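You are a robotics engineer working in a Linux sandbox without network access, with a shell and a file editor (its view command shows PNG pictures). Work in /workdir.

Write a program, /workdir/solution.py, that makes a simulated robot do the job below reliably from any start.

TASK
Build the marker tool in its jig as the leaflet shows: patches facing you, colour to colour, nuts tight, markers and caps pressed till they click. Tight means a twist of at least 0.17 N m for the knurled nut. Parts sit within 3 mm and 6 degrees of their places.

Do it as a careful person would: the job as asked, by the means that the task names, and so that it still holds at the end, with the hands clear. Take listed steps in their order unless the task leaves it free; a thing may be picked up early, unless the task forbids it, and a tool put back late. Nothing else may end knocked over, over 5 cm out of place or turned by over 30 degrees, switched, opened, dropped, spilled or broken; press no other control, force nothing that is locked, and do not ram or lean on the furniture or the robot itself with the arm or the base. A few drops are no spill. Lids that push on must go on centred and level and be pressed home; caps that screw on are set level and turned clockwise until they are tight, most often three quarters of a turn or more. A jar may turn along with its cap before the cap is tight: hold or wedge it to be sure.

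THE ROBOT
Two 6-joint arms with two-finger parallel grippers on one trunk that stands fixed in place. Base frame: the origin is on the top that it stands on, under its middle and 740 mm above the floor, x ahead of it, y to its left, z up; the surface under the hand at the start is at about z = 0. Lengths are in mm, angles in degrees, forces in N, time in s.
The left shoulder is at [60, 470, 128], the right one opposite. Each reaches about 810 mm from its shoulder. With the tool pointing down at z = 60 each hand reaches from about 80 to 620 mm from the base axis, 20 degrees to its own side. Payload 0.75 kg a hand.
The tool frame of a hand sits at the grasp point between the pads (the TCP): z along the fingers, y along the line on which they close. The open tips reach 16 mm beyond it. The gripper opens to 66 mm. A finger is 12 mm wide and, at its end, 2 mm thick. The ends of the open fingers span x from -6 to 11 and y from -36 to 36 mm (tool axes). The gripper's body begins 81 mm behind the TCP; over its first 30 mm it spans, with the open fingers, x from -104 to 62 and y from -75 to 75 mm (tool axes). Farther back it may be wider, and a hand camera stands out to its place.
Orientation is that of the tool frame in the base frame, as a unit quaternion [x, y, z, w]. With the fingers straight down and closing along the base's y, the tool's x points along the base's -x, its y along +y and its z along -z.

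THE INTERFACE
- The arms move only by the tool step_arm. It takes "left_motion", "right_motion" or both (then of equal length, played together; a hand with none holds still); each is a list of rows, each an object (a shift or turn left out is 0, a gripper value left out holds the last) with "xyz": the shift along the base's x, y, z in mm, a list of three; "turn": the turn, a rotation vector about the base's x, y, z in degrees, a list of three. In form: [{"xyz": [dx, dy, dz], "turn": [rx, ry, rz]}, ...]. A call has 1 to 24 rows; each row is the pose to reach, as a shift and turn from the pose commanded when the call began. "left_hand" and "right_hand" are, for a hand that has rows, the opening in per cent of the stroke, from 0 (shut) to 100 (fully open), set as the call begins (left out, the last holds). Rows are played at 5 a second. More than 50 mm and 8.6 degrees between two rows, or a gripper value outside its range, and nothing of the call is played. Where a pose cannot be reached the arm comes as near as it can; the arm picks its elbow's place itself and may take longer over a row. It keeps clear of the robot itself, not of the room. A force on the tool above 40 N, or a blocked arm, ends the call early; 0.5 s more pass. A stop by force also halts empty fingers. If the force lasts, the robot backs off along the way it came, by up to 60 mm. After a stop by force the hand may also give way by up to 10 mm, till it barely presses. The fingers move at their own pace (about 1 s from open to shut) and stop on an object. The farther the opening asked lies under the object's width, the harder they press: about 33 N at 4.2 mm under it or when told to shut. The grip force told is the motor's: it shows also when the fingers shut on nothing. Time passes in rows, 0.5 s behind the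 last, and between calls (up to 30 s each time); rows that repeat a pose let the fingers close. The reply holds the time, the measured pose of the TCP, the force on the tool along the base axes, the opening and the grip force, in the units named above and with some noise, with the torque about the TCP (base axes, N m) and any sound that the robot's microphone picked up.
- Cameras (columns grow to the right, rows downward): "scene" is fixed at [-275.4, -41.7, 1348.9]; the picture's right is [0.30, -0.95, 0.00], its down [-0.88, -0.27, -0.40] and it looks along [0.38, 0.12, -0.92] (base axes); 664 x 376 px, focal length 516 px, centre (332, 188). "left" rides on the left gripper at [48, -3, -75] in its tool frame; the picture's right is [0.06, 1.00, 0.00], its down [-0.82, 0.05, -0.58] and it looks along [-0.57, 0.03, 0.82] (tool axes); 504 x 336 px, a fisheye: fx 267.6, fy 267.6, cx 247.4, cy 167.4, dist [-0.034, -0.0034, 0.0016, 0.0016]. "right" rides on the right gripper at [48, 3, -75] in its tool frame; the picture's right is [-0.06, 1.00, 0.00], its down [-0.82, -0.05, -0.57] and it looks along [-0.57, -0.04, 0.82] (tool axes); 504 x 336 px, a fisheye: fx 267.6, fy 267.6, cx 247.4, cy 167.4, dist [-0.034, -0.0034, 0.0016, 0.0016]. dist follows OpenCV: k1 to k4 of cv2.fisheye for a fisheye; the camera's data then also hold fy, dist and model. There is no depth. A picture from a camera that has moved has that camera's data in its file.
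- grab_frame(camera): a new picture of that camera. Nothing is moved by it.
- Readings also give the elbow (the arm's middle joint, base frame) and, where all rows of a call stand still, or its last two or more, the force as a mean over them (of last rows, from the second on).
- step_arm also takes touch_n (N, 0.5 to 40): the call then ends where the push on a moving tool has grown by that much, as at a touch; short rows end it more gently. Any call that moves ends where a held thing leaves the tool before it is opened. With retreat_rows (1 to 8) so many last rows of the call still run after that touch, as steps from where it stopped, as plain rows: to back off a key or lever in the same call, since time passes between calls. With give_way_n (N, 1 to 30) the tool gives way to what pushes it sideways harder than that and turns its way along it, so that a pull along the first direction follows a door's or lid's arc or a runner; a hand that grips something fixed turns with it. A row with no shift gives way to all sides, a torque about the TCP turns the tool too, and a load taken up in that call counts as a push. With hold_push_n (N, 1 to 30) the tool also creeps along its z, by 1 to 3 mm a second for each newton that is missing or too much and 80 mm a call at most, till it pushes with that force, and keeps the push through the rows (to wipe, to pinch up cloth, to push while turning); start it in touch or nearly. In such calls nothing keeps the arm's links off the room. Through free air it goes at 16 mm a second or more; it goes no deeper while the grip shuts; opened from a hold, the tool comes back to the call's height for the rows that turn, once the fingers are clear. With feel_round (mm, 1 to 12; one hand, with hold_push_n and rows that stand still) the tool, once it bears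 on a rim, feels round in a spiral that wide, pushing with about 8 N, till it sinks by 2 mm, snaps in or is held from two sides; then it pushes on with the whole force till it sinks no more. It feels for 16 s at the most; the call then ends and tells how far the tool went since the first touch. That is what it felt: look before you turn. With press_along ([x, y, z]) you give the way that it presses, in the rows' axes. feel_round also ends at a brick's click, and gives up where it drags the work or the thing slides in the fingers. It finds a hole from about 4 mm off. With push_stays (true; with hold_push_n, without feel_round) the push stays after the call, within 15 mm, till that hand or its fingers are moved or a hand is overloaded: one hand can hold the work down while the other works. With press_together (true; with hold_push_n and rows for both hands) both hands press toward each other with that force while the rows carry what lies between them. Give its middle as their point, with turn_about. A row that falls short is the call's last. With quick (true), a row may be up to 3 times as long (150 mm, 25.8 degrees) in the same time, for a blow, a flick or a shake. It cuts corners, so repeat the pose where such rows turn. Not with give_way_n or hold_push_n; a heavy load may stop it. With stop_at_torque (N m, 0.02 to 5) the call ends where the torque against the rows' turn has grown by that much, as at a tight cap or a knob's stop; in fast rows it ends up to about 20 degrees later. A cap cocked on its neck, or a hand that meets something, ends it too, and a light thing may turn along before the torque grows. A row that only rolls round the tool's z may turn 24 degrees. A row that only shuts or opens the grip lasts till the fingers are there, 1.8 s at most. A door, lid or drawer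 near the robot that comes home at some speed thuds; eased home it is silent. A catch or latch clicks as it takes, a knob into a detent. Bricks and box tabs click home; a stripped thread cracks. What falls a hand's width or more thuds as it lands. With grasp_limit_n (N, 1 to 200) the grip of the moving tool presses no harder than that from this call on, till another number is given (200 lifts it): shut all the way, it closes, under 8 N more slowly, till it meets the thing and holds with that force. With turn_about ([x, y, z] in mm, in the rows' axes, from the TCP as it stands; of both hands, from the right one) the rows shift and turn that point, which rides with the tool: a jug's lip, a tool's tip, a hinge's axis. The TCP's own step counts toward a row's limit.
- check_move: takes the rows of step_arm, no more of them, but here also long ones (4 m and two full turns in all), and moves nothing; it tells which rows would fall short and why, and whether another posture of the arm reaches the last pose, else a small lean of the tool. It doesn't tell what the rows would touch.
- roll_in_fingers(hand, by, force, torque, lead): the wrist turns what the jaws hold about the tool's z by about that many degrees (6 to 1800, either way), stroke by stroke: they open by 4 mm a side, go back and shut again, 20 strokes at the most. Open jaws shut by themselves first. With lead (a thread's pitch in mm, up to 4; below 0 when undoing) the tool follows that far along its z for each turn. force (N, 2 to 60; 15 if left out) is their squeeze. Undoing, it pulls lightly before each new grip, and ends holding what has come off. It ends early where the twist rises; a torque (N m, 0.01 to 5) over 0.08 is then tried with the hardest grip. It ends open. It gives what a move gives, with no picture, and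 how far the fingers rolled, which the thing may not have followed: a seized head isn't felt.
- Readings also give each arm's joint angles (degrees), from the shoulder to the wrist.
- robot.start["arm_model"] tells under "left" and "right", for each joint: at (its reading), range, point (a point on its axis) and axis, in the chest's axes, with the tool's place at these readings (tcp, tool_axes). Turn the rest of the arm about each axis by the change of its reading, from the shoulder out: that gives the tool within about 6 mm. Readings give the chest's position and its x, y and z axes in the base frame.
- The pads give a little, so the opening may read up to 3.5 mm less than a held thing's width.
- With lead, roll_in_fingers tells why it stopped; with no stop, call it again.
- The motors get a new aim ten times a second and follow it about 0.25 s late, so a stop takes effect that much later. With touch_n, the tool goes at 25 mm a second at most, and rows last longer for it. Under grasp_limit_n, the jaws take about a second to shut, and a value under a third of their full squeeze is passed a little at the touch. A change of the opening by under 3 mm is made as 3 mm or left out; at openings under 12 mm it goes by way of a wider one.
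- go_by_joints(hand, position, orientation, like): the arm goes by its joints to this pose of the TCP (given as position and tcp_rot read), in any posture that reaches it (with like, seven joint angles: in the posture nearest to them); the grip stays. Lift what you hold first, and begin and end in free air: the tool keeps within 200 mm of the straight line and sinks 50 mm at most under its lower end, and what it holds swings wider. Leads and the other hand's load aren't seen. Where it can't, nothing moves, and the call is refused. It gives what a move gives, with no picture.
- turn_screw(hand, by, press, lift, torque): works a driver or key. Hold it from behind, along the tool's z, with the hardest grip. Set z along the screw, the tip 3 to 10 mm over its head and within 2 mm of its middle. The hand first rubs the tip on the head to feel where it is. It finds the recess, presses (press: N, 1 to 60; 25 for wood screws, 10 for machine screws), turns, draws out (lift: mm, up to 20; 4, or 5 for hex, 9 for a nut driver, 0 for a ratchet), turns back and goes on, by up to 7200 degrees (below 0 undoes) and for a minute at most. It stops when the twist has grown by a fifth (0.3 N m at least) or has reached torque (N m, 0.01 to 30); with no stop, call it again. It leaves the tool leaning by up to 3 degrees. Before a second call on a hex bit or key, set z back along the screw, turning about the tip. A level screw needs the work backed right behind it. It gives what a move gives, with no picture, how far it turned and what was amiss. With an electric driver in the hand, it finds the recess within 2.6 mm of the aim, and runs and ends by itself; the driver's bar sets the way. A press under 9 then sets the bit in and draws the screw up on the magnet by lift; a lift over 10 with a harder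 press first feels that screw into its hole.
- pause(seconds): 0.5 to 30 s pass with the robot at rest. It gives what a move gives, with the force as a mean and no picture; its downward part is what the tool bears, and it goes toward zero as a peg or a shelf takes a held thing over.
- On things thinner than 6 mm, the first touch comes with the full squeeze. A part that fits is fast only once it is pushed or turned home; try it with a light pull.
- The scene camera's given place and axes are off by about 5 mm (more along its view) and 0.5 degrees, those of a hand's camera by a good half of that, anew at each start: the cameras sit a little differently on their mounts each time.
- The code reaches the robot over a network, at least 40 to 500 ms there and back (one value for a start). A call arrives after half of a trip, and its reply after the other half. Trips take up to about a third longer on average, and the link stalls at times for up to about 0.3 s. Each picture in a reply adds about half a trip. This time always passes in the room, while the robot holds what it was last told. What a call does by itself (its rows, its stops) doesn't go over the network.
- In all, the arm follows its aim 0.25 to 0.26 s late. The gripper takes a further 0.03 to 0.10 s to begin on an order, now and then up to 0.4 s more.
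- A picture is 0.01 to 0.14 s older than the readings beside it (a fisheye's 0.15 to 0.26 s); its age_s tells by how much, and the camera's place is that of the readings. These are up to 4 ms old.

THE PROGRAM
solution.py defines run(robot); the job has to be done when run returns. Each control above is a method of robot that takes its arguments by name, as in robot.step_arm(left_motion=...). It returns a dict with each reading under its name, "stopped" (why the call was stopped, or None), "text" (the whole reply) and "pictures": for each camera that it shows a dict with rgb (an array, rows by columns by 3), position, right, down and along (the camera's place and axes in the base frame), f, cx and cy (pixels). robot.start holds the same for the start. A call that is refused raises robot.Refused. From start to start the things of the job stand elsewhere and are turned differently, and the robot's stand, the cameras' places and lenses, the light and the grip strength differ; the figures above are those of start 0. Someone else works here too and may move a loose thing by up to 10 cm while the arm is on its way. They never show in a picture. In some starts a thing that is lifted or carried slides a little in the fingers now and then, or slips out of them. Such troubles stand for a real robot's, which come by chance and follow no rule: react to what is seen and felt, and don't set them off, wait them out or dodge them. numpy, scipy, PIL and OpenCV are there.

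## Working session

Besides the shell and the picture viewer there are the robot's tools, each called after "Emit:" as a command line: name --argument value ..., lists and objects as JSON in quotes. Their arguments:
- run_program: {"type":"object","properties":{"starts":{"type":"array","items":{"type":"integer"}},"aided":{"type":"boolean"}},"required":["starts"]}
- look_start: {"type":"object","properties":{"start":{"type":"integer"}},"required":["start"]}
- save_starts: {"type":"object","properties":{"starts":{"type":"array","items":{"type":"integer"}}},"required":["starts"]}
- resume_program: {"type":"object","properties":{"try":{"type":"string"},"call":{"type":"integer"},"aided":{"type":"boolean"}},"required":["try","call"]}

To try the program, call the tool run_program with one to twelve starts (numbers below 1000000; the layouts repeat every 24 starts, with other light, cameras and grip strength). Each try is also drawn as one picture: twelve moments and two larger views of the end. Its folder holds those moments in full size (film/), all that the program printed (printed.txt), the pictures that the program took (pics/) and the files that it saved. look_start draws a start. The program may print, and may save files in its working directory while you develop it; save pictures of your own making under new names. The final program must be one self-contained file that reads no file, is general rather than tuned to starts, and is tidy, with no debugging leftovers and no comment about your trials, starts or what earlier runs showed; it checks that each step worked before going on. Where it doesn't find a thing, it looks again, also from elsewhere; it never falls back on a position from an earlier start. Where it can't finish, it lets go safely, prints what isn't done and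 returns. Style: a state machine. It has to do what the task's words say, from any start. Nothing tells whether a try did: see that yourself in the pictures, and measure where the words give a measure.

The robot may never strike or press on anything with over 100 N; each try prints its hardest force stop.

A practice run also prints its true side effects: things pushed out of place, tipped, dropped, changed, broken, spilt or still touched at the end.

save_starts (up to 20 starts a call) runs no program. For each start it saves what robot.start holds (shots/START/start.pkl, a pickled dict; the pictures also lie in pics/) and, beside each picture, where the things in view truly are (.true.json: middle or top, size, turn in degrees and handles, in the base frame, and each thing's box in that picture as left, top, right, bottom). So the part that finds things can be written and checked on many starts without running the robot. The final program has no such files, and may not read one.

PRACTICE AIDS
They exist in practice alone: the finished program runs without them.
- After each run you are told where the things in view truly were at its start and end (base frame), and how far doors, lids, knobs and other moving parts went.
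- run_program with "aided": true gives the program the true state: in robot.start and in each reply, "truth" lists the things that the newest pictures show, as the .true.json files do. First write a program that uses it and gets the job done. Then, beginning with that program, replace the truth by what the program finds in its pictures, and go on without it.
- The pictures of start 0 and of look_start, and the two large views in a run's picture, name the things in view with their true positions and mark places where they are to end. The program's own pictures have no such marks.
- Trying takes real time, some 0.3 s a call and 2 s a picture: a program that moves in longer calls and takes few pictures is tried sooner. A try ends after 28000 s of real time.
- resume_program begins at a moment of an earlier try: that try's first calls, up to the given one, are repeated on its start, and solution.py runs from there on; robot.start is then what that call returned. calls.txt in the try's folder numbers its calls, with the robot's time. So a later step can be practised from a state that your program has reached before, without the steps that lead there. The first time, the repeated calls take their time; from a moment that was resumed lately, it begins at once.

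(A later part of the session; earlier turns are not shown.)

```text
  anchor [ 0.   -1.64 -0.16] 0.52
  anchor goal [-2.03  1.16  0.  ] 4.36
  hold [-0.45  0.25 -1.   -0.13  0.04  0.18] 0.7 14.4 3
  anchor [ 0.   -1.62 -0.14] 0.57
  anchor goal [-2.03  1.12  0.  ] 4.62
  aligned [0.08 0.17 0.36] [ 0.62 -0.13 -0.17]
  enter 13 [ 0.31 -1.04 18.87  0.56  0.38 -0.09] [-4.5  4.6  5. ]
trouble: the purple cap does not go in
  hold [-0.46  0.28 -0.99 -0.11  0.04  0.16] 0.69 14.4 3
  anchor [-0.   -1.56 -0.31] 0.5
  anchor goal [-1.97  1.32  0.  ] 3.96
  hold [-0.47  0.27 -0.97 -0.12  0.04  0.17] 0.69 14.4 3
  anchor [ 0.   -1.46 -0.42] 0.51
  anchor goal [-1.94  1.4   0.  ] 4.68
  aligned [-0.32 -0.11  0.66] [ 0.53  0.29 -0.41]
  enter 13 [ 1.5  -1.25 13.81  0.83  1.43 -0.41] [-4.8  1.5 -0.5]
  sink 8 [-0.13 -1.22  9.19 -0.26 -0.26 -0.08] [ 7.3 -3.4  1.2]
  sink 4 [ 0.44 -0.23  4.5  -0.07 -0.27  0.08] [ 0.  -0.1  4.2]
  sink -1 [ 0.82 -0.85 -0.23 -0.28 -0.28  0.37] [0.9 1.7 5.3]
  press 10 [ 0.13 -1.35 -1.05 -0.63  0.73  0.63] [ 0.76  1.16 10.52] None
  press 16 [ 0.4  -1.35 -1.25 -0.61  0.51  0.56] [-2.61  3.29 13.42] None
  HEARD snap
  press 22 [ 0.03 -1.58 -2.13 -0.62  0.51  0.57] [-0.1   2.68 19.41] None
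  drift [ 1.32  4.36 -1.2 ] 0.35
  check [-2.39 -0.18 -1.18 -0.12  0.    0.  ] 0.64
[956 t=1637] purple cap
  inspect orange cap [142.45 -41.81   8.81] [0.72 0.7  0.  ] 2 1.07
orange cap left  cost 12.9 lean 55 35.2 35.2
  pick orange cap [-0.97 -0.52 -0.68 -0.08  0.09  0.18] 1.02
  pick orange cap [ 0.03  0.05  0.16 -0.06  0.06  0.01] 1.08
  grip 14.4 [-0.55 -0.39 -0.3   0.34 -0.12  0.07]
  hold [-0.9   0.4  -0.31 -0.24 -0.32  0.35] 0.78 14.4 1
  hold [-0.9   0.47 -0.28 -0.37 -0.26  0.53] 0.7 14.4 2
  anchor [ 0.   -0.05  1.59] 0.61
  anchor goal [0.06 0.21 0.  ] 3.72
  hold [-0.85  0.52 -0.31 -0.38 -0.22  0.55] 0.66 14.4 3
  anchor [-0.   -0.05  1.78] 0.59
  anchor goal [-0.02  0.08  0.  ] 3.97
  aligned [0.09 0.35 0.  ] [-0.08  0.48 -0.24]
  enter 13 [ 1.91  0.03 14.33  0.15  1.73 -0.15] [-3.6  2.3  0.7]
  sink 8 [ 1.09 -0.14  9.37 -0.1   0.01 -0.08] [ 9.4 -0.3  0.3]
  sink 4 [ 0.54 -0.11  5.38 -0.18 -0.3   0.07] [1.  0.4 4.1]
  sink -1 [ 1.5  -0.11  0.77 -0.16 -0.28 -0.  ] [0.6 0.  3.7]
  press 10 [ 1.78 -1.91 -0.1  -0.63  0.05  0.09] [ 0.58  0.55 13.43] None
  HEARD snap
  press 16 [ 1.19 -2.09 -1.47 -0.66  0.58  0.39] [-2.03  2.16 15.25] None
  drift [-0.37  0.   -0.23] 0.49
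  check [-0.01  0.33  0.06 -0.23  0.3  -0.  ] 0.6
[994 t=1701] orange cap
the marker tool is built
real 1554 s cpu 227 s

start 269: the program ran to its end; ended at 833 s after 484 calls; force stops 1, the hardest at 43 N; side effects: none; picture: runs/067_start269/film.png
truly, at the start (base frame, mm): tool housing middle [49.0, 255.0, 49.0], turned 60.0 degrees; retaining plate middle [283.0, 457.0, 21.0], turned -74.0 degrees; coil spring middle [226.0, 123.0, 25.0], turned -66.0 degrees; orange plunger middle [366.0, 319.0, 25.0], turned 4.0 degrees; coil spring middle [256.0, 271.0, 25.0], turned 71.0 degrees; purple plunger middle [411.0, 193.0, 25.0], turned 56.0 degrees; coil spring middle [310.0, 229.0, 15.0], turned 153.0 degrees; teal plunger middle [476.0, 496.0, 25.0], turned 54.0 degrees; orange marker middle [367.0, -71.0, 69.0], turned 93.0 degrees; orange marker cap middle [274.0, -157.0, 13.0], turned 146.0 degrees; purple marker middle [369.0, -122.0, 69.0], turned 93.0 degrees; purple marker cap middle [158.0, 177.0, 8.0], turned -147.0 degrees; teal marker middle [364.0, -19.0, 69.0], turned 93.0 degrees; teal marker cap middle [124.0, 57.0, 8.0], turned 163.0 degrees; knurled nut middle [117.0, -4.0, 8.0], turned -34.0 degrees; knurled nut middle [429.0, -107.0, 8.0], turned 2.0 degrees
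truly, at the end (base frame, mm): tool housing middle [220.0, 165.0, 59.0], turned -90.0 degrees; retaining plate middle [220.0, 164.0, 95.0], turned -91.0 degrees; orange plunger middle [220.0, 195.0, 81.0], turned -55.0 degrees; purple plunger middle [220.0, 165.0, 81.0], turned 11.0 degrees; teal plunger middle [220.0, 135.0, 81.0], turned 11.0 degrees; orange marker middle [367.0, -71.0, 69.0], turned 93.0 degrees; orange marker cap middle [274.0, -157.0, 13.0], turned 146.0 degrees; purple marker middle [369.0, -122.0, 69.0], turned 93.0 degrees; purple marker cap middle [158.0, 177.0, 8.0], turned -147.0 degrees; teal marker middle [364.0, -19.0, 69.0], turned 93.0 degrees; teal marker cap middle [124.0, 57.0, 8.0], turned 163.0 degrees; knurled nut middle [220.0, 231.0, 108.0], turned -116.0 degrees; knurled nut middle [445.0, -66.0, 8.0], turned 15.0 degrees; peg board middle [254.0, 449.0, 10.0], turned -74.0 degrees; contour slice middle [275.0, -360.0, 31.0], turned -91.0 degrees; contour slice middle [385.0, -360.0, 43.0], turned -89.0 degrees
0.15]
  enter 4.0 [ 0.48 -0.43  5.73  0.52  1.04  0.33] [-3.6  4.9  3.7]
  nudge 0.28 [-0.44  1.67  5.18] [-6.15 15.98  0.08]
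  nut [  -0.6     1.71    6.81    0.82   -0.68 -122.93] 0.71 [-0.68  1.69 20.98]
  roll -160 [ 1.9 -0.1 -0.3] [0.3  0.05 0.01] 
  nut [-0.79  1.44  6.63 -0.8  -1.01  0.  ] 0.7 [ 2.18 -1.62 21.52]
  roll -159 [ 0.6 -0.6  1. ] [ 0.18 -0.06  0.01] 
  nut [-0.72  1.5   5.88 -1.07 -1.04  0.  ] 0.71 [ 0.58 -1.46 22.83]
  roll -159 [ 1.9  0.5 -3.4] [-0.17 -0.15  0.06] 
  nut [-1.08  1.68  4.97 -0.92 -0.89  0.  ] 0.71 [ 2.02 -1.71 24.12]
  roll -159 [1.8 0.5 0.9] [ 0.04 -0.14  0.06] 
  nut [-0.81  1.82  4.11 -0.95 -1.07  0.  ] 0.71 [ 1.02 -1.4  22.84]
  roll -160 [ 1.2 -1.2  0.2] [0.25 0.13 0.04] 
  nut [-0.7   1.65  3.13 -0.7  -0.89  0.  ] 0.7 [ 1.49 -1.4  23.89]
  roll -160 [-0.8  1.7 -0.2] [-0.1  -0.28 -0.04] 
  nut [-0.9   1.17  2.17 -0.87 -1.01  0.  ] 0.65 [ 1.6  -1.69 23.65]
  roll -82 [-2.9  2.8  0.1] [-0.15 -0.13 -0.15] stopped in row 24 (left hand): the torque grew by the amount asked; th
  nut [-0.05  0.87  1.4   0.71  0.2  -0.  ] 0.69 [ 0.82 -0.48 22.99]
  tighten [-0.07  0.22  0.3   0.38] 0.3 21.2
  drift [ 1.21 -0.2   0.44] 0.8
  check [-0.02  0.09  3.14  0.08  0.13 -0.  ] 0.61
  drift [-0.04 -0.04  0.04] 0.78
  drift [ 0.42 -1.16  0.66] 0.85
  drift [1.37 1.7  0.8 ] 0.77
  check [1.02 0.25 0.48 0.12 0.02 0.  ] 0.62
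[456 t=758] nut
nut right aside cost 5.1 lean 10 43.2 43.2
  pick nut [ 0.62  0.09 -0.09 -0.02  0.04 -0.  ] 0.77
  pick nut [-0.17 -0.05 -0.28 -0.12  0.02 -0.  ] 0.71
  grip 21.2 [ 0.06  1.05 -0.56 -0.92  0.25  0.16]
trouble: the right arm was stopped: stopped in row 7 (right hand): the held thing left the tool; the commanded pose is now the measured one
[469 t=783] nut
  found nut [444.4  -68.81   3.99]
[478 t=794] nut
nut right aside cost 10.2 lean 10 43.2 43.2
  pick nut [-0.7   1.38  0.03 -0.13  0.04  0.01] 0.58
trouble: the nut lies the other way round
[483 t=806] nut
trouble: there is no way to take the nut
[483 t=806] nut
trouble: there is no way to take the nut
[483 t=806] nut
trouble: there is no way to take the nut
[483 t=806] nut
trouble: there is no way to take the nut
[483 t=806] nut
trouble: there is no way to take the nut
[483 t=806] nut
trouble: there is no way to take the nut
[483 t=806] nut
trouble: there is no way to take the nut
[483 t=806] nut
trouble: there is no way to take the nut
not done: nut, teal marker, purple marker, orange marker, teal cap, purple cap, orange cap
real 1052 s cpu 171 s

start 271: the program ran to its end; ended at 1350 s after 770 calls; force stops 0; side effects: none; picture: runs/067_start271/film.png
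truly, at the start (base frame, mm): tool housing middle [402.0, 156.0, 49.0], turned -86.0 degrees; retaining plate middle [274.0, 467.0, 21.0], turned -123.0 degrees; coil spring middle [167.0, 177.0, 15.0], turned -55.0 degrees; orange plunger middle [360.0, 338.0, 25.0], turned 92.0 degrees; coil spring middle [393.0, 267.0, 15.0], turned 94.0 degrees; purple plunger middle [414.0, 421.0, 25.0], turned 173.0 degrees; coil spring middle [462.0, 285.0, 15.0], turned -128.0 degrees; teal plunger middle [383.0, 487.0, 25.0], turned 123.0 degrees; orange marker middle [404.0, -52.0, 69.0], turned 77.0 degrees; orange marker cap middle [123.0, 119.0, 8.0], turned -172.0 degrees; purple marker middle [392.0, -103.0, 69.0], turned 77.0 degrees; purple marker cap middle [196.0, 272.0, 8.0], turned 69.0 degrees; teal marker middle [416.0, -2.0, 69.0], turned 77.0 degrees; teal marker cap middle [305.0, 271.0, 18.0], turned -116.0 degrees; knurled nut middle [156.0, -89.0, 8.0], turned 148.0 degrees; knurled nut middle [496.0, -118.0, 8.0], turned 31.0 degrees
truly, at the end (base frame, mm): tool housing middle [270.0, 215.0, 59.0], turned -90.0 degrees; retaining plate middle [271.0, 215.0, 95.0], turned 90.0 degrees; orange plunger middle [270.0, 245.0, 81.0], turned 2.0 degrees; purple plunger middle [270.0, 214.0, 81.0], turned 102.0 degrees; teal plunger middle [270.0, 184.0, 81.0], turned 64.0 degrees; orange marker middle [270.0, 245.0, 127.0], turned 76.0 degrees; orange marker cap middle [270.0, 245.0, 175.0], turned 42.0 degrees; purple marker middle [270.0, 214.0, 127.0], turned 47.0 degrees; purple marker cap middle [270.0, 215.0, 175.0], turned 62.0 degrees; teal marker middle [270.0, 184.0, 127.0], turned 76.0 degrees; teal marker cap middle [270.0, 184.0, 175.0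], turned -122.0 degrees; knurled nut middle [270.0, 281.0, 108.0], turned 179.0 degrees; knurled nut middle [270.0, 149.0, 108.0], turned 90.0 degrees; peg board middle [248.0, 484.0, 10.0], turned -123.0 degrees; clamp bar middle [368.0, -541.0, 8.0], turned -91.0 degrees; contour slice middle [325.0, -310.0, 31.0], turned -91.0 degrees
5] [1.6 0.  7.9]
[700 t=1231] purple cap
  inspect purple cap [418.38 421.54   6.66] [ 0.71  0.71 -0.  ] 2 0.74
purple cap left  cost 13.0 lean 55 35.2 35.2
  pick purple cap [-1.09  0.57  1.34  0.07 -0.07  0.19] 1.02
  pick purple cap [-0.15 -0.   -0.04 -0.2   0.19  0.  ] 1.06
  grip 14.2 [0.44 0.31 0.23 0.04 0.18 0.08]
  hold [-1.08  0.67 -0.41 -0.18 -0.33  0.26] 0.77 14.2 1
  hold [-0.97  0.75 -0.42 -0.32 -0.25  0.47] 0.69 14.2 2
  anchor [-0.    2.02  0.42] 0.55
  anchor goal [2.25 0.67 0.  ] 4.09
  hold [-0.95  0.77 -0.4  -0.34 -0.23  0.5 ] 0.65 14.2 3
  anchor [-0.    1.74  0.54] 0.61
  anchor goal [1.97 0.6  0.  ] 4.17
  aligned [0.28 0.13 0.04] [-0.09 -0.59 -0.63]
  enter 13 [ 1.31 -0.54 13.79  0.2   0.49 -0.76] [-0.5  0.3  2.5]
  sink 8 [ 0.95 -0.41  7.98 -0.01 -0.1   0.12] [ 8.7 -0.7  0.6]
  sink 4 [-0.22 -0.65  3.61 -0.22  0.02  0.19] [1.8 1.3 4.4]
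  sink -1 [-0.61 -0.16 -0.38 -0.03  0.1   0.01] [0.7 0.1 4.4]
  press 10 [-0.32 -1.6  -0.65 -0.54  0.11  0.21] [ 1.76  0.67 13.95] None
  HEARD snap
  press 16 [-0.31 -1.66 -1.95 -0.51  0.15  0.08] [-1.14  2.27 15.7 ] None
  drift [ 1.99 -0.86  0.76] 0.46
  check [-0.19  0.2   0.47 -0.04 -0.29 -0.  ] 0.49
[736 t=1289] purple cap
  inspect orange cap [124.6  119.1    6.96] [0.99 0.11 0.  ] 2 0.59
orange cap left  cost 19.2 lean 65 35.2 35.2
  pick orange cap [ 0.36  0.11  0.47 -0.06  0.51  1.32] 1.17
  pick orange cap [ 0.09 -0.16 -0.08 -0.01  0.11 -0.02] 1.14
  grip 14.5 [-0.44  0.3   0.3  -0.21 -0.39  0.04]
  hold [ 0.23  0.62 -0.08 -0.04  0.31  0.07] 0.77 14.5 1
  hold [ 0.36  0.62 -0.2  -0.17  0.36  0.36] 0.65 14.5 2
  anchor [-0.    1.34  0.6 ] 0.5
  anchor goal [ 1.69 -0.18  0.  ] 3.77
  hold [ 0.38  0.6  -0.21 -0.2   0.35  0.4 ] 0.6 14.5 3
  anchor [-0.    1.23  0.57] 0.6
  anchor goal [ 1.62 -0.09  0.  ] 3.77
  aligned [-0.35  0.03  0.58] [ 0.26  0.35 -0.02]
  enter 13 [ 0.97 -0.27 11.95  0.66  2.24  0.1 ] [-3.5  1.2  0.4]
  sink 8 [ 0.01 -0.12  7.59  0.21  0.29  0.15] [ 9.6 -2.9 -0.3]
  sink 4 [ 0.49  0.28  3.39  0.32  0.07 -0.03] [ 2.3 -1.2  4.1]
  sink -1 [ 0.11 -0.14 -0.65 -0.08  0.1   0.01] [ 2.1 -0.6  4.7]
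  press 10 [-0.34 -0.65 -1.45 -0.56  0.7   0.28] [-1.94  0.35 11.25] None
  press 16 [-0.27 -0.81 -1.62 -0.62  0.85  0.29] [ 1.08  0.36 15.78] None
  HEARD snap
  press 22 [ 0.1  -1.1  -2.5  -0.71  0.99  0.44] [-1.08  1.65 18.53] None
  drift [ 1.09 -0.09  1.89] 0.43
  check [ 0.18  0.72 -2.83 -0.09  0.   -0.  ] 0.6
[769 t=1345] orange cap
the marker tool is built
real 1315 s cpu 175 s

start 273: the program ran to its end; ended at 1546 s after 889 calls; force stops 0; side effects: none; picture: runs/067_start273/film.png
truly, at the start (base frame, mm): tool housing middle [297.0, 197.0, 50.0], turned -170.0 degrees; retaining plate middle [362.0, 357.0, 21.0], turned -85.0 degrees; orange plunger middle [373.0, 111.0, 25.0], turned -126.0 degrees; coil spring middle [210.0, 297.0, 10.0], turned 175.0 degrees; coil spring middle [199.0, 17.0, 15.0], turned -132.0 degrees; teal plunger middle [264.0, 535.0, 25.0], turned 165.0 degrees; orange marker middle [364.0, -85.0, 69.0], turned 98.0 degrees; orange marker cap middle [122.0, -114.0, 8.0], turned -155.0 degrees; purple marker middle [371.0, -137.0, 69.0], turned 98.0 degrees; purple marker cap middle [483.0, -212.0, 8.0], turned 40.0 degrees; teal marker middle [357.0, -34.0, 69.0], turned 98.0 degrees; teal marker cap middle [331.0, 51.0, 8.0], turned -81.0 degrees; knurled nut middle [283.0, 119.0, 8.0], turned 53.0 degrees; knurled nut middle [89.0, 56.0, 8.0], turned 158.0 degrees; marker stand middle [334.0, -89.0, 20.0], turned -82.0 degrees; contour slice middle [275.0, -256.0, 39.0], turned -88.0 degrees
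truly, at the end (base frame, mm): tool housing middle [220.0, 165.0, 59.0], turned -90.0 degrees; retaining plate middle [220.0, 165.0, 95.0], turned -90.0 degrees; orange plunger middle [220.0, 195.0, 81.0], turned -170.0 degrees; purple plunger middle [220.0, 164.0, 81.0], turned -62.0 degrees; teal plunger middle [220.0, 134.0, 81.0], turned 132.0 degrees; orange marker middle [220.0, 195.0, 127.0], turned 46.0 degrees; orange marker cap middle [220.0, 195.0, 175.0], turned 71.0 degrees; purple marker middle [220.0, 164.0, 127.0], turned 1.0 degrees; purple marker cap middle [220.0, 165.0, 175.0], turned 151.0 degrees; teal marker middle [220.0, 134.0, 127.0], turned 103.0 degrees; teal marker cap middle [221.0, 134.0, 175.0], turned -167.0 degrees; knurled nut middle [220.0, 99.0, 108.0], turned -74.0 degrees; knurled nut middle [220.0, 231.0, 108.0], turned 50.0 degrees; contour slice middle [275.0, -360.0, 31.0], turned -91.0 degrees; contour slice middle [385.0, -360.0, 43.0], turned -89.0 degrees; clamp bar middle [318.0, -591.0, 8.0], turned -91.0 degrees
 0.7 14.2 2
  anchor [-0.    1.36  3.72] 0.56
  anchor goal [ 0.86 -1.88  0.  ] 4.04
  hold [-0.11  0.75 -0.47 -0.41 -0.2   0.59] 0.68 14.2 3
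  anchor [0.   1.63 3.54] 0.53
  anchor goal [ 1.12 -1.84  0.  ] 4.43
  aligned [0.23 0.1  0.  ] [ 0.27  1.05 -0.43]
  enter 13 [ 1.44 -0.96 11.8   1.1   2.38 -0.56] [-6.6  3.  -1.9]
  sink 8 [ 1.31 -0.8   8.65  0.02 -0.05 -0.06] [ 7.4 -4.4  0.7]
  sink 4 [ 0.09 -0.54  4.91 -0.11 -0.03 -0.06] [0.  0.3 4.2]
  sink -1 [ 1.09 -1.93  1.22 -0.44 -0.16  0.29] [1.7 1.6 6.3]
  press 10 [ 0.81 -2.2   0.62 -0.68  0.36  0.31] [-4.98  2.43 11.94] None
  HEARD snap
  press 16 [ 0.95 -1.95 -0.2  -0.61  0.6   0.46] [-2.56  4.35 16.1 ] None
  drift [ 1.09 -3.53  0.72] 0.53
  check [-0.27  0.14  0.1  -0.22 -0.22 -0.  ] 0.66
[825 t=1423] purple cap
  inspect orange cap [ 122.3  -114.04    9.86] [0.91 0.42 0.02] 2 1.01
orange cap right aside cost 4.0 lean 90 35.2 35.2
  pick orange cap [-0.9  -0.54 -2.35 -0.6   1.27  0.02] 0.96
  pick orange cap [ 0.08 -0.14 -0.02 -0.05  0.1   0.16] 0.89
  grip 14.5 [-0.22 -0.81  0.54  0.29  0.23 -0.  ]
  hold [ 1.46  0.66  0.04  0.   -0.36  0.58] 0.7 14.5 1
  hold [ 1.46  0.59  0.03  0.   -0.28  0.47] 0.69 14.5 2
  sink -0.3 [-0.24  0.45  1.34 -0.14 -0.01 -0.02] [ 1.5  4.1 10.6]
[850 t=1474] orange cap
  inspect orange cap [139.   -21.32   8.05] [1.   0.   0.01] 2 0.95
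orange cap left  cost 14.2 lean 55 35.2 35.2
  pick orange cap [ 0.08 -0.1  -0.07 -0.    0.08  0.12] 0.93
  pick orange cap [ 0.15  0.04  0.37  0.   -0.33 -0.11] 0.92
  grip 14.2 [ 0.26 -0.05  0.02 -0.18 -0.14 -0.17]
  hold [-0.79  0.39  0.71 -0.06 -0.38  0.09] 0.81 14.2 1
  hold [-0.76  0.49  0.8  -0.15 -0.36  0.21] 0.74 14.2 2
  anchor [0.   1.68 3.38] 0.57
  anchor goal [ 0.76 -1.96  0.  ] 4.19
  hold [-0.71  0.52  0.75 -0.14 -0.33  0.2 ] 0.71 14.2 3
  anchor [-0.    2.69  3.24] 0.4
  anchor goal [ 1.68 -2.4   0.  ] 4.19
  aligned [-0.22  0.16 -0.24] [ 0.01 -0.39  0.01]
  enter 13 [ 0.84  0.13 12.    0.91  0.92  0.06] [-3.1  2.8  0.3]
  sink 8 [-0.39  0.83  7.18  0.23  0.29  0.28] [ 9.1 -3.4  0.5]
  sink 4 [-0.57 -0.09  2.26  0.15  0.35  0.15] [-1.8  2.1  1.8]
  sink -1 [-0.54 -1.63  0.83 -0.64  0.43  0.39] [ 3.8  0.1 10. ]
  press 10 [-1.04 -1.97  0.57 -0.96  0.72  0.59] [ 1.62 -0.14 15.31] None
  HEARD snap
  press 16 [-0.51 -1.57 -0.44 -0.8   0.87  0.77] [-3.07  3.09 16.44] None
  drift [ 0.55 -3.39  0.63] 0.5
  check [ 0.1   0.78  0.46 -0.18  0.08 -0.  ] 0.69
[888 t=1540] orange cap
the marker tool is built
real 1487 s cpu 193 s

start 275: the program ran to its end; ended at 1463 s after 719 calls; force stops 0; side effects: none; picture: runs/067_start275/film.png
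truly, at the start (base frame, mm): tool housing middle [400.0, 175.0, 49.0], turned 168.0 degrees; retaining plate middle [373.0, 479.0, 21.0], turned -81.0 degrees; coil spring middle [455.0, 411.0, 15.0], turned -134.0 degrees; orange plunger middle [444.0, 462.0, 25.0], turned 92.0 degrees; coil spring middle [230.0, 141.0, 25.0], turned 89.0 degrees; purple plunger middle [493.0, 495.0, 25.0], turned -94.0 degrees; coil spring middle [110.0, 353.0, 15.0], turned -20.0 degrees; teal plunger middle [339.0, 325.0, 25.0], turned 165.0 degrees; orange marker middle [405.0, -73.0, 69.0], turned 67.0 degrees; orange marker cap middle [93.0, 223.0, 8.0], turned 144.0 degrees; purple marker middle [385.0, -121.0, 69.0], turned 67.0 degrees; purple marker cap middle [329.0, 88.0, 8.0], turned 8.0 degrees; teal marker middle [425.0, -25.0, 69.0], turned 67.0 degrees; teal marker cap middle [399.0, 88.0, 8.0], turned 34.0 degrees; knurled nut middle [359.0, 252.0, 8.0], turned 161.0 degrees; knurled nut middle [90.0, -55.0, 8.0], turned 104.0 degrees
truly, at the end (base frame, mm): tool housing middle [270.0, 215.0, 59.0], turned -90.0 degrees; retaining plate middle [270.0, 215.0, 95.0], turned -90.0 degrees; orange plunger middle [270.0, 245.0, 81.0], turned 6.0 degrees; purple plunger middle [270.0, 214.0, 81.0], turned 146.0 degrees; teal plunger middle [271.0, 185.0, 81.0], turned 77.0 degrees; orange marker middle [270.0, 245.0, 127.0], turned 63.0 degrees; orange marker cap middle [270.0, 245.0, 175.0], turned 61.0 degrees; purple marker middle [270.0, 214.0, 127.0], turned 45.0 degrees; purple marker cap middle [270.0, 214.0, 175.0], turned 61.0 degrees; teal marker middle [271.0, 185.0, 127.0], turned 59.0 degrees; teal marker cap middle [271.0, 185.0, 175.0], turned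 -134.0 degrees; knurled nut middle [270.0, 149.0, 108.0], turned 16.0 degrees; knurled nut middle [270.0, 281.0, 108.0], turned 3.0 degrees; peg board middle [343.0, 474.0, 10.0], turned -81.0 degrees; clamp bar middle [368.0, -541.0, 8.0], turned -91.0 degrees; contour slice middle [325.0, -310.0, 31.0], turned -91.0 degrees
04  0.28  0.13  0.  ] 0.85
[647 t=1317] teal cap
  inspect purple cap [329.87  89.49   6.75] [ 0.15 -0.99 -0.  ] 2 0.83
purple cap left  cost 19.7 lean 65 35.2 35.2
  pick purple cap [ 0.3   0.24  0.96 -0.44 -0.06 -0.31] 1.04
  pick purple cap [-0.05  0.05  0.1  -0.09 -0.01  0.09] 1.07
  grip 14.3 [-1.81 -0.18 -0.32 -0.13 -0.22 -0.05]
  hold [ 0.56  0.93 -0.9  -0.44  0.52  0.9 ] 0.66 14.3 1
  hold [ 0.65  1.01 -1.03 -0.5   0.55  1.03] 0.59 14.3 2
  anchor [-0.    2.3  -0.01] 0.49
  anchor goal [2.59 0.96 0.  ] 5.05
  hold [ 0.63  1.04 -0.92 -0.53  0.46  1.1 ] 0.51 14.3 3
  anchor [-0.    2.16  0.24] 0.57
  anchor goal [2.43 0.75 0.  ] 5.05
  aligned [ 0.28 -0.22 -0.27] [0.42 0.61 0.14]
  enter 13 [ 1.83 -0.37 13.26  0.74  1.81  0.22] [-3.1  0.5  0.6]
  sink 8 [ 0.69  0.29  8.33  0.03 -0.45  0.15] [ 9.  -2.7  0.3]
  sink 4 [ 0.32  0.11  4.01 -0.11 -0.21 -0.05] [1.  0.  4.2]
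  sink -1 [ 0.66 -0.03 -0.53 -0.2  -0.22  0.1 ] [0.8 0.8 4.5]
  press 10 [ 0.86 -1.24 -0.98 -0.43  0.48  0.56] [ 0.36  0.53 11.46] None
  press 16 [ 0.98 -1.68 -1.26 -0.51  0.69  0.72] [-0.68 -0.08 15.75] None
  HEARD snap
  press 22 [ 0.98 -2.04 -2.33 -0.64  1.11  0.76] [ 1.84 -0.64 19.72] None
  drift [0. 0. 0.] 0.0
  check [ 1.72 -0.21 -0.85 -0.14 -0.09 -0.  ] 0.6
[681 t=1387] purple cap
  inspect orange cap [ 94.3  222.81   8.39] [ 0.81 -0.58  0.01] 2 0.95
orange cap left  cost 14.2 lean 55 35.2 35.2
  pick orange cap [-0.81 -0.02  0.29  0.27  0.38 -0.17] 1.0
  pick orange cap [-0.13  0.13  0.36  0.14  0.19 -0.03] 1.03
  grip 14.3 [ 0.36  0.07 -0.94  0.12  0.09 -0.33]
  hold [-0.06  0.9  -0.15 -0.48 -0.33  0.7 ] 0.79 14.3 1
  hold [-0.05  0.91 -0.06 -0.49 -0.3   0.7 ] 0.72 14.3 2
  anchor [-0.    1.14 -0.72] 0.55
  anchor goal [2.04 1.3  0.  ] 4.91
  hold [-0.    0.93 -0.1  -0.55 -0.28  0.79] 0.68 14.3 3
  anchor [ 0.    0.68 -0.33] 0.54
  anchor goal [1.46 1.26 0.  ] 4.91
  aligned [ 0.36  0.22 -0.57] [-0.2   0.35 -0.68]
  enter 13 [ 1.82  0.16 12.87  0.06  1.62 -0.54] [-2.8  1.   2.4]
  sink 8 [ 0.67 -0.36  8.13  0.02  0.05 -0.13] [10.5 -0.9  0.7]
  sink 4 [ 1.47  0.28  3.81 -0.04  0.06  0.08] [ 1.7 -0.5  4.6]
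  sink -1 [ 0.46 -0.65 -0.33  0.11  0.15  0.15] [3.3 0.5 8.2]
  press 10 [ 0.18 -2.12 -0.84 -0.46  0.1   0.18] [ 3.12  0.39 14.59] None
  HEARD snap
  press 16 [-0.13 -2.27 -2.01 -0.55  0.45  0.12] [ 2.54  1.05 17.47] None
  drift [ 0.26  0.26 -0.29] 0.55
  check [ 1.11  0.56 -0.4  -0.25  0.2   0.  ] 0.57
[718 t=1458] orange cap
the marker tool is built
real 1344 s cpu 169 s

start 277: the program ran to its end; ended at 1533 s after 919 calls; force stops 0; side effects: none; picture: runs/067_start277/film.png
truly, at the start (base frame, mm): tool housing middle [137.0, 210.0, 49.0], turned -98.0 degrees; retaining plate middle [341.0, 410.0, 21.0], turned -77.0 degrees; coil spring middle [167.0, 327.0, 15.0], turned -154.0 degrees; orange plunger middle [443.0, 465.0, 25.0], turned 131.0 degrees; coil spring middle [398.0, 86.0, 15.0], turned 173.0 degrees; purple plunger middle [517.0, 425.0, 25.0], turned -108.0 degrees; coil spring middle [437.0, 298.0, 15.0], turned -105.0 degrees; teal plunger middle [354.0, 231.0, 25.0], turned -96.0 degrees; orange marker middle [322.0, -95.0, 69.0], turned 89.0 degrees; orange marker cap middle [456.0, -89.0, 8.0], turned 95.0 degrees; purple marker middle [321.0, -147.0, 69.0], turned 89.0 degrees; purple marker cap middle [278.0, 135.0, 18.0], turned 146.0 degrees; teal marker middle [323.0, -43.0, 69.0], turned 89.0 degrees; teal marker cap middle [443.0, 168.0, 8.0], turned -38.0 degrees; knurled nut middle [193.0, -238.0, 8.0], turned 127.0 degrees; knurled nut middle [410.0, -77.0, 8.0], turned 48.0 degrees
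truly, at the end (base frame, mm): tool housing middle [270.0, 165.0, 59.0], turned -90.0 degrees; retaining plate middle [269.0, 165.0, 95.0], turned -90.0 degrees; orange plunger middle [270.0, 195.0, 81.0], turned 46.0 degrees; purple plunger middle [270.0, 165.0, 81.0], turned 151.0 degrees; teal plunger middle [270.0, 134.0, 81.0], turned -155.0 degrees; orange marker middle [270.0, 195.0, 127.0], turned 76.0 degrees; orange marker cap middle [270.0, 195.0, 175.0], turned 75.0 degrees; purple marker middle [270.0, 165.0, 127.0], turned 1.0 degrees; purple marker cap middle [270.0, 165.0, 175.0], turned 61.0 degrees; teal marker middle [270.0, 134.0, 127.0], turned 90.0 degrees; teal marker cap middle [270.0, 134.0, 175.0], turned 23.0 degrees; knurled nut middle [270.0, 99.0, 108.0], turned -84.0 degrees; knurled nut middle [270.0, 231.0, 108.0], turned 2.0 degrees; contour slice middle [325.0, -360.0, 31.0], turned -91.0 degrees; peg board middle [311.0, 403.0, 10.0], turned -77.0 degrees; thumb nut middle [235.0, -350.0, 8.0], turned 90.0 degrees
anchor [-0.   -1.1   1.84] 0.54
  anchor goal [-1.06  0.29  0.  ] 4.88
  hold [-0.87  0.57  0.02 -0.28 -0.55  0.43] 0.66 14.2 3
  anchor [-0.   -1.21  1.98] 0.56
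  anchor goal [-1.2   0.17  0.  ] 4.88
  aligned [-0.38 -0.01 -0.93] [-0.25  0.49 -0.62]
  enter 13 [ 1.41 -0.24 12.92  0.19  1.15 -0.47] [-2.6  0.6  1.5]
  sink 8 [-0.13 -0.01  7.61  0.05 -0.17 -0.08] [ 9.7 -2.6  1.1]
  sink 4 [ 1.09 -0.19  2.73 -0.02  0.15  0.25] [-0.7 -0.8  3.8]
  sink -1 [ 0.51 -1.14  0.23 -0.25  0.08  0.35] [2.5 0.  6. ]
  press 10 [ 0.01 -2.34 -0.42 -0.6   0.29  0.24] [-1.21  2.89 12.38] None
  HEARD snap
  press 16 [-0.32 -2.7  -1.59 -0.67  0.37  0.19] [ 0.21  2.26 16.69] None
  drift [ 0.47 -3.59  0.78] 0.58
  check [ 2.6  -0.44  0.6  -0.07  0.21  0.  ] 0.39
[854 t=1419] purple cap
  inspect orange cap [459.75 -87.3    7.35] [ 0.1  -1.    0.01] 2 0.9
orange cap right aside cost 3.8 lean 90 35.2 35.2
  pick orange cap [-0.25 -0.1   0.87  0.1   0.01 -0.1 ] 0.96
  pick orange cap [-0.04 -0.22  0.15 -0.28 -0.03 -0.06] 0.93
  grip 14.2 [-0.44  1.87  0.9  -0.11 -0.33 -0.17]
  hold [ 0.14  0.27  0.73  0.01  0.06 -0.61] 0.66 14.2 1
  hold [ 0.14  0.28  0.76  0.01  0.18 -0.72] 0.67 14.2 2
  sink -0.3 [-0.68  0.84  1.91  0.19 -0.13  0.18] [ 1.1  7.  13.7]
[883 t=1467] orange cap
  inspect orange cap [138.68  39.9    6.  ] [ 0.69 -0.72  0.01] 2 0.73
orange cap left  cost 16.2 lean 55 35.2 35.2
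  pick orange cap [ 0.63 -0.11  0.68  0.71  0.68  0.42] 1.04
  pick orange cap [ 0.1  -0.19 -0.37  0.06  0.06 -0.03] 1.07
  grip 14.2 [-0.1  -0.65  0.45  0.11  0.03  0.14]
  hold [-0.76  0.33  0.32 -0.04 -0.83  0.06] 0.83 14.2 1
  hold [-0.73  0.37  0.35 -0.09 -0.8   0.14] 0.76 14.2 2
  anchor [ 0.   -0.92  2.49] 0.61
  anchor goal [-1.06 -0.01  0.  ] 4.06
  hold [-0.7   0.42  0.34 -0.11 -0.8   0.18] 0.73 14.2 3
  anchor [ 0.   -0.82  2.55] 0.59
  anchor goal [-1.   -0.11  0.  ] 4.06
  aligned [-0.   -0.18  0.74] [ 0.3   0.66 -0.09]
  enter 13 [ 0.99 -0.19 12.69  1.01  1.92 -0.09] [-3.4  1.1  0.7]
  sink 8 [-0.09  0.5   7.84  0.14 -0.01  0.14] [10.  -3.7  0.1]
  sink 4 [-0.17 -0.08  3.33 -0.   -0.   -0.18] [ 0.6 -0.8  4.8]
  sink -1 [-0.35 -0.63  0.61 -0.28  0.05 -0.12] [1.5 0.1 6.5]
  press 10 [-0.5  -1.7  -0.12 -0.79  0.32  0.05] [ 1.86  0.73 14.  ] None
  HEARD snap
  press 16 [-0.37 -2.04 -1.28 -0.83  0.6  -0.01] [-1.16  1.7  16.98] None
  drift [-0.26 -1.26  0.84] 0.57
  check [-0.59  1.3   0.05  0.18 -0.12  0.  ] 0.53
[918 t=1528] orange cap
the marker tool is built
real 1438 s cpu 187 s

start 280: the program ran to its end; ended at 1328 s after 740 calls; force stops 0; side effects: none; picture: runs/067_start280/film.png
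truly, at the start (base frame, mm): tool housing middle [368.0, 217.0, 49.0], turned 179.0 degrees; retaining plate middle [292.0, 443.0, 21.0], turned -98.0 degrees; coil spring middle [188.0, 485.0, 10.0], turned 78.0 degrees; orange plunger middle [503.0, 562.0, 25.0], turned 63.0 degrees; coil spring middle [398.0, 512.0, 15.0], turned -155.0 degrees; purple plunger middle [423.0, 389.0, 25.0], turned -136.0 degrees; coil spring middle [389.0, 302.0, 15.0], turned -158.0 degrees; teal plunger middle [480.0, 374.0, 25.0], turned -171.0 degrees; orange marker middle [303.0, -70.0, 69.0], turned 77.0 degrees; orange marker cap middle [230.0, -169.0, 8.0], turned 106.0 degrees; purple marker middle [291.0, -120.0, 69.0], turned 77.0 degrees; purple marker cap middle [416.0, 94.0, 8.0], turned 105.0 degrees; teal marker middle [315.0, -19.0, 69.0], turned 77.0 degrees; teal marker cap middle [473.0, 57.0, 8.0], turned -105.0 degrees; knurled nut middle [348.0, 77.0, 8.0], turned 102.0 degrees; knurled nut middle [248.0, 77.0, 8.0], turned -144.0 degrees
truly, at the end (base frame, mm): tool housing middle [271.0, 215.0, 59.0], turned -90.0 degrees; retaining plate middle [271.0, 214.0, 95.0], turned 90.0 degrees; orange plunger middle [271.0, 244.0, 81.0], turned 26.0 degrees; purple plunger middle [271.0, 215.0, 81.0], turned 150.0 degrees; teal plunger middle [271.0, 185.0, 81.0], turned 145.0 degrees; orange marker middle [271.0, 244.0, 127.0], turned 61.0 degrees; orange marker cap middle [271.0, 244.0, 175.0], turned -97.0 degrees; purple marker middle [271.0, 215.0, 127.0], turned 62.0 degrees; purple marker cap middle [271.0, 215.0, 175.0], turned 76.0 degrees; teal marker middle [271.0, 185.0, 127.0], turned 90.0 degrees; teal marker cap middle [271.0, 185.0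, 175.0], turned -150.0 degrees; knurled nut middle [270.0, 281.0, 108.0], turned 64.0 degrees; knurled nut middle [270.0, 149.0, 108.0], turned -124.0 degrees; peg board middle [262.0, 448.0, 10.0], turned -98.0 degrees; clamp bar middle [368.0, -541.0, 8.0], turned -91.0 degrees; contour slice middle [325.0, -310.0, 31.0], turned -91.0 degrees
 0.71 0.  ] 4.63
  hold [-0.89  0.44 -0.12 -0.31 -0.44  0.44] 0.68 14.4 3
  anchor [0.   0.82 0.97] 0.62
  anchor goal [0.98 0.49 0.  ] 4.73
  aligned [ 0.06  0.41 -0.84] [ 0.25  0.62 -0.23]
  enter 13 [ 0.46 -0.22 12.1   0.55  1.67 -0.43] [-5.4  0.8 -0.6]
  sink 8 [ 0.24 -0.27  8.75 -0.1   0.01 -0.35] [ 9.5 -3.3  0.9]
  sink 4 [ 0.62 -0.11  4.22 -0.09 -0.28 -0.09] [0.6 0.2 4.8]
  sink -1 [-0.08 -0.12  0.22 -0.1   0.05 -0.01] [1.4 0.1 4.9]
  press 10 [ 0.43 -2.14 -0.27 -0.91 -0.08  0.16] [ 1.49  0.36 12.31] None
  press 16 [ 0.31 -2.18 -0.57 -0.84  0.1   0.17] [ 0.45 -0.12 15.94] None
  HEARD snap
  press 22 [ 0.35 -2.62 -1.74 -0.9   0.07  0.08] [ 0.66  1.84 20.77] None
  drift [-0.05 -0.62  0.6 ] 0.58
  check [ 1.47 -0.15 -0.58 -0.23  0.02 -0.  ] 0.63
[677 t=1203] purple cap
  inspect orange cap [ 225.53 -166.01    7.29] [-0.97 -0.26  0.  ] 2 0.74
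orange cap right aside cost 10.1 lean 90 56.1 66
  pick orange cap [-0.38  0.62  0.71  0.03 -0.12  1.19] 1.14
  pick orange cap [-0.1  -0.09  0.08 -0.03  0.1  -0.01] 1.16
  grip 48.4 [-0.68  0.35  0.16 -0.72 -0.19 -0.08]
  hold [ 0.49 -0.   -0.52 -0.42  0.    0.28] 0.83 48.4 1
  hold [ 0.48 -0.01 -0.62 -0.5   0.    0.3 ] 0.81 48.4 2
  sink -0.3 [-0.09 -0.31  2.36 -0.21 -0.01 -0.1 ] [ 1.8 -1.1 13.4]
[703 t=1258] orange cap
  inspect orange cap [118.5  -41.04   7.22] [0.71 0.71 0.  ] 2 1.09
orange cap left  cost 13.5 lean 55 35.2 35.2
  pick orange cap [ 0.52  0.33  0.18  0.08 -0.08  0.05] 1.04
  pick orange cap [ 0.03 -0.03 -0.03 -0.01  0.01  0.  ] 1.09
  grip 14.4 [-0.25  0.53  0.65  0.26  0.3  -0.1 ]
  hold [ 0.05  0.48 -0.01 -0.29 -0.24  0.41] 0.77 14.4 1
  hold [-0.01  0.38 -0.   -0.23 -0.25  0.33] 0.74 14.4 2
  anchor [0.   1.06 0.81] 0.62
  anchor goal [0.45 1.29 0.  ] 5.02
  hold [-0.04  0.3   0.05 -0.17 -0.27  0.24] 0.71 14.4 3
  anchor [-0.    0.94  0.79] 0.75
  anchor goal [0.37 1.23 0.  ] 5.2
  aligned [-0.08 -0.42  1.19] [ 0.35  0.28 -0.41]
  enter 13 [ 1.56 -1.6  11.95  1.21  1.7  -0.31] [-4.3  2.6 -1.9]
  sink 8 [ 1.91 -0.43  8.51 -0.05 -0.44  0.25] [ 6.3 -1.9  2.9]
  sink 4 [ 1.18 -0.61  5.18  0.03 -0.19  0.07] [-1.6 -2.1  3.8]
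  sink -1 [ 2.41 -0.8  -0.18 -0.29 -0.36  0.32] [1.5 0.2 7.4]
  press 10 [ 2.81 -0.86 -0.7  -0.46 -0.33  0.65] [-0.02  3.07 13.19] None
  HEARD snap
  press 16 [ 2.5  -0.32 -1.94 -0.41 -0.23  0.61] [-2.4   0.02 14.74] None
  drift [-0.13 -0.43  0.13] 0.47
  check [ 0.17  1.26 -0.2  -0.16  0.14  0.  ] 0.7
[739 t=1323] orange cap
the marker tool is built
real 1266 s cpu 165 s

start 282: the program ran to its end; ended at 1207 s after 737 calls; force stops 0; side effects: none; picture: runs/067_start282/film.png
truly, at the start (base frame, mm): tool housing middle [316.0, 216.0, 49.0], turned -126.0 degrees; retaining plate middle [368.0, 437.0, 21.0], turned -94.0 degrees; coil spring middle [221.0, 419.0, 15.0], turned 71.0 degrees; orange plunger middle [467.0, 469.0, 25.0], turned -12.0 degrees; coil spring middle [308.0, 319.0, 10.0], turned 168.0 degrees; purple plunger middle [447.0, 172.0, 25.0], turned 167.0 degrees; coil spring middle [83.0, 325.0, 15.0], turned 21.0 degrees; teal plunger middle [400.0, 588.0, 25.0], turned -98.0 degrees; orange marker middle [395.0, 24.0, 69.0], turned 106.0 degrees; orange marker cap middle [267.0, -132.0, 8.0], turned 171.0 degrees; purple marker middle [410.0, -26.0, 69.0], turned 106.0 degrees; purple marker cap middle [172.0, 59.0, 8.0], turned 34.0 degrees; teal marker middle [381.0, 74.0, 69.0], turned 106.0 degrees; teal marker cap middle [245.0, 27.0, 8.0], turned -51.0 degrees; knurled nut middle [86.0, 106.0, 8.0], turned 22.0 degrees; knurled nut middle [110.0, 56.0, 8.0], turned -87.0 degrees
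truly, at the end (base frame, mm): tool housing middle [220.0, 214.0, 59.0], turned -90.0 degrees; retaining plate middle [221.0, 214.0, 95.0], turned -90.0 degrees; orange plunger middle [221.0, 244.0, 81.0], turned -116.0 degrees; purple plunger middle [220.0, 215.0, 81.0], turned 170.0 degrees; teal plunger middle [221.0, 184.0, 81.0], turned -129.0 degrees; orange marker middle [221.0, 244.0, 127.0], turned 90.0 degrees; orange marker cap middle [221.0, 244.0, 175.0], turned 89.0 degrees; purple marker middle [220.0, 215.0, 127.0], turned 75.0 degrees; purple marker cap middle [220.0, 215.0, 175.0], turned 91.0 degrees; teal marker middle [221.0, 184.0, 127.0], turned 105.0 degrees; teal marker cap middle [221.0, 184.0, 175.0], turned -150.0 degrees; knurled nut middle [220.0, 281.0, 108.0], turned -17.0 degrees; knurled nut middle [220.0, 149.0, 108.0], turned 160.0 degrees; peg board middle [337.0, 439.0, 10.0], turned -94.0 degrees; clamp bar middle [318.0, -541.0, 8.0], turned -91.0 degrees; clamp bar middle [366.0, -549.0, 8.0], turned -89.0 degrees
 0.  ] 3.9
  hold [-0.35  0.26 -0.22 -0.16 -0.26  0.24] 0.65 14.3 3
  anchor [0.   0.19 1.32] 0.62
  anchor goal [0.3  0.37 0.  ] 4.16
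  aligned [ 0.02  0.23 -0.12] [ 0.52  0.67 -0.18]
  enter 13 [ 1.46 -0.79 12.56  0.88  2.15 -0.21] [-3.8  1.4 -0.5]
  sink 8 [-0.49 -0.42  7.66 -0.1   0.09 -0.02] [ 8.8 -3.2  1.8]
  sink 4 [-0.78  0.16  3.97 -0.37  0.17 -0.13] [-0.2 -0.1  4.9]
  sink -1 [-0.28 -0.72 -0.18 -0.43 -0.12  0.01] [-1.5  3.   7.1]
  press 10 [ 0.23 -1.87 -0.19 -0.87 -0.13  0.05] [-0.5   0.85 13.79] None
  HEARD snap
  press 16 [-0.17 -2.29 -1.58 -0.77  0.15  0.07] [ 0.2   3.7  17.83] None
  drift [ 1.45 -0.59  0.18] 0.49
  check [-1.04  0.44  1.   -0.08 -0.39 -0.  ] 0.53
[668 t=1093] purple cap
  inspect orange cap [ 265.8  -131.14    8.41] [ 0.99 -0.15  0.01] 2 0.95
orange cap right aside cost 5.2 lean 90 35.2 35.2
  pick orange cap [-0.28 -0.46 -0.02  0.17  1.11 -0.12] 0.9
  pick orange cap [-0.04  0.06  0.65 -0.03 -0.21  0.15] 0.92
  grip 14.5 [-0.16 -0.34 -0.21  0.12  0.04 -0.24]
  hold [-0.91  0.11 -0.22 -0.   -0.2  -0.23] 0.7 14.5 1
  hold [-0.88 -0.   -0.2  -0.01 -0.22 -0.41] 0.67 14.5 2
  sink -0.3 [ 0.8   0.98  2.91 -0.01 -0.1   0.18] [ 1.7  9.2 16. ]
[694 t=1138] orange cap
  inspect orange cap [162.98   4.71   7.47] [ 1. -0.  0.] 2 1.05
orange cap left  cost 14.2 lean 55 35.2 35.2
  pick orange cap [-0.32  0.27  0.84  0.    0.35 -0.07] 1.05
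  pick orange cap [-0.01 -0.07  0.15 -0.    0.06  0.04] 1.09
  grip 14.3 [-0.64  0.52  0.11 -0.31  0.09  0.26]
  hold [-0.52  0.06 -0.21  0.02 -0.36 -0.01] 0.82 14.3 1
  hold [-0.48 -0.04 -0.22  0.09 -0.29 -0.13] 0.79 14.3 2
  anchor [-0.   -0.4   0.79] 0.6
  anchor goal [-0.61  0.74  0.  ] 3.68
  hold [-0.43 -0.09 -0.27  0.12 -0.23 -0.16] 0.75 14.3 3
  anchor [-0.    0.01  0.26] 0.68
  anchor goal [-0.32  1.28  0.  ] 4.56
  aligned [ 0.21 -0.21  0.87] [ 0.45  0.31 -0.6 ]
  enter 13 [ 1.66 -0.11 12.77  1.28  2.04 -0.62] [-5.2  0.5 -3.4]
  sink 8 [0.92 0.13 9.29 0.   0.2  0.  ] [ 6.7 -1.3  2.8]
  sink 4 [ 1.82 -0.09  6.02 -0.33 -0.54  0.07] [2.6 0.6 4.3]
  sink -1 [ 1.54 -0.91  0.06 -0.04 -0.14 -0.3 ] [-0.4  1.1  4.9]
  press 10 [ 1.28 -1.8  -0.47 -0.43  0.03  0.12] [ 1.63  2.2  12.15] None
  press 16 [ 0.82 -1.64 -0.69 -0.37  0.11  0.09] [-2.1  -0.48 14.41] None
  HEARD snap
  press 22 [ 0.31 -1.64 -1.68 -0.35  0.22 -0.07] [-2.22  3.72 19.81] None
  drift [-0.75 -0.29 -0.06] 0.53
  check [ 0.43  0.9  -0.31 -0.15 -0.24  0.  ] 0.69
[736 t=1202] orange cap
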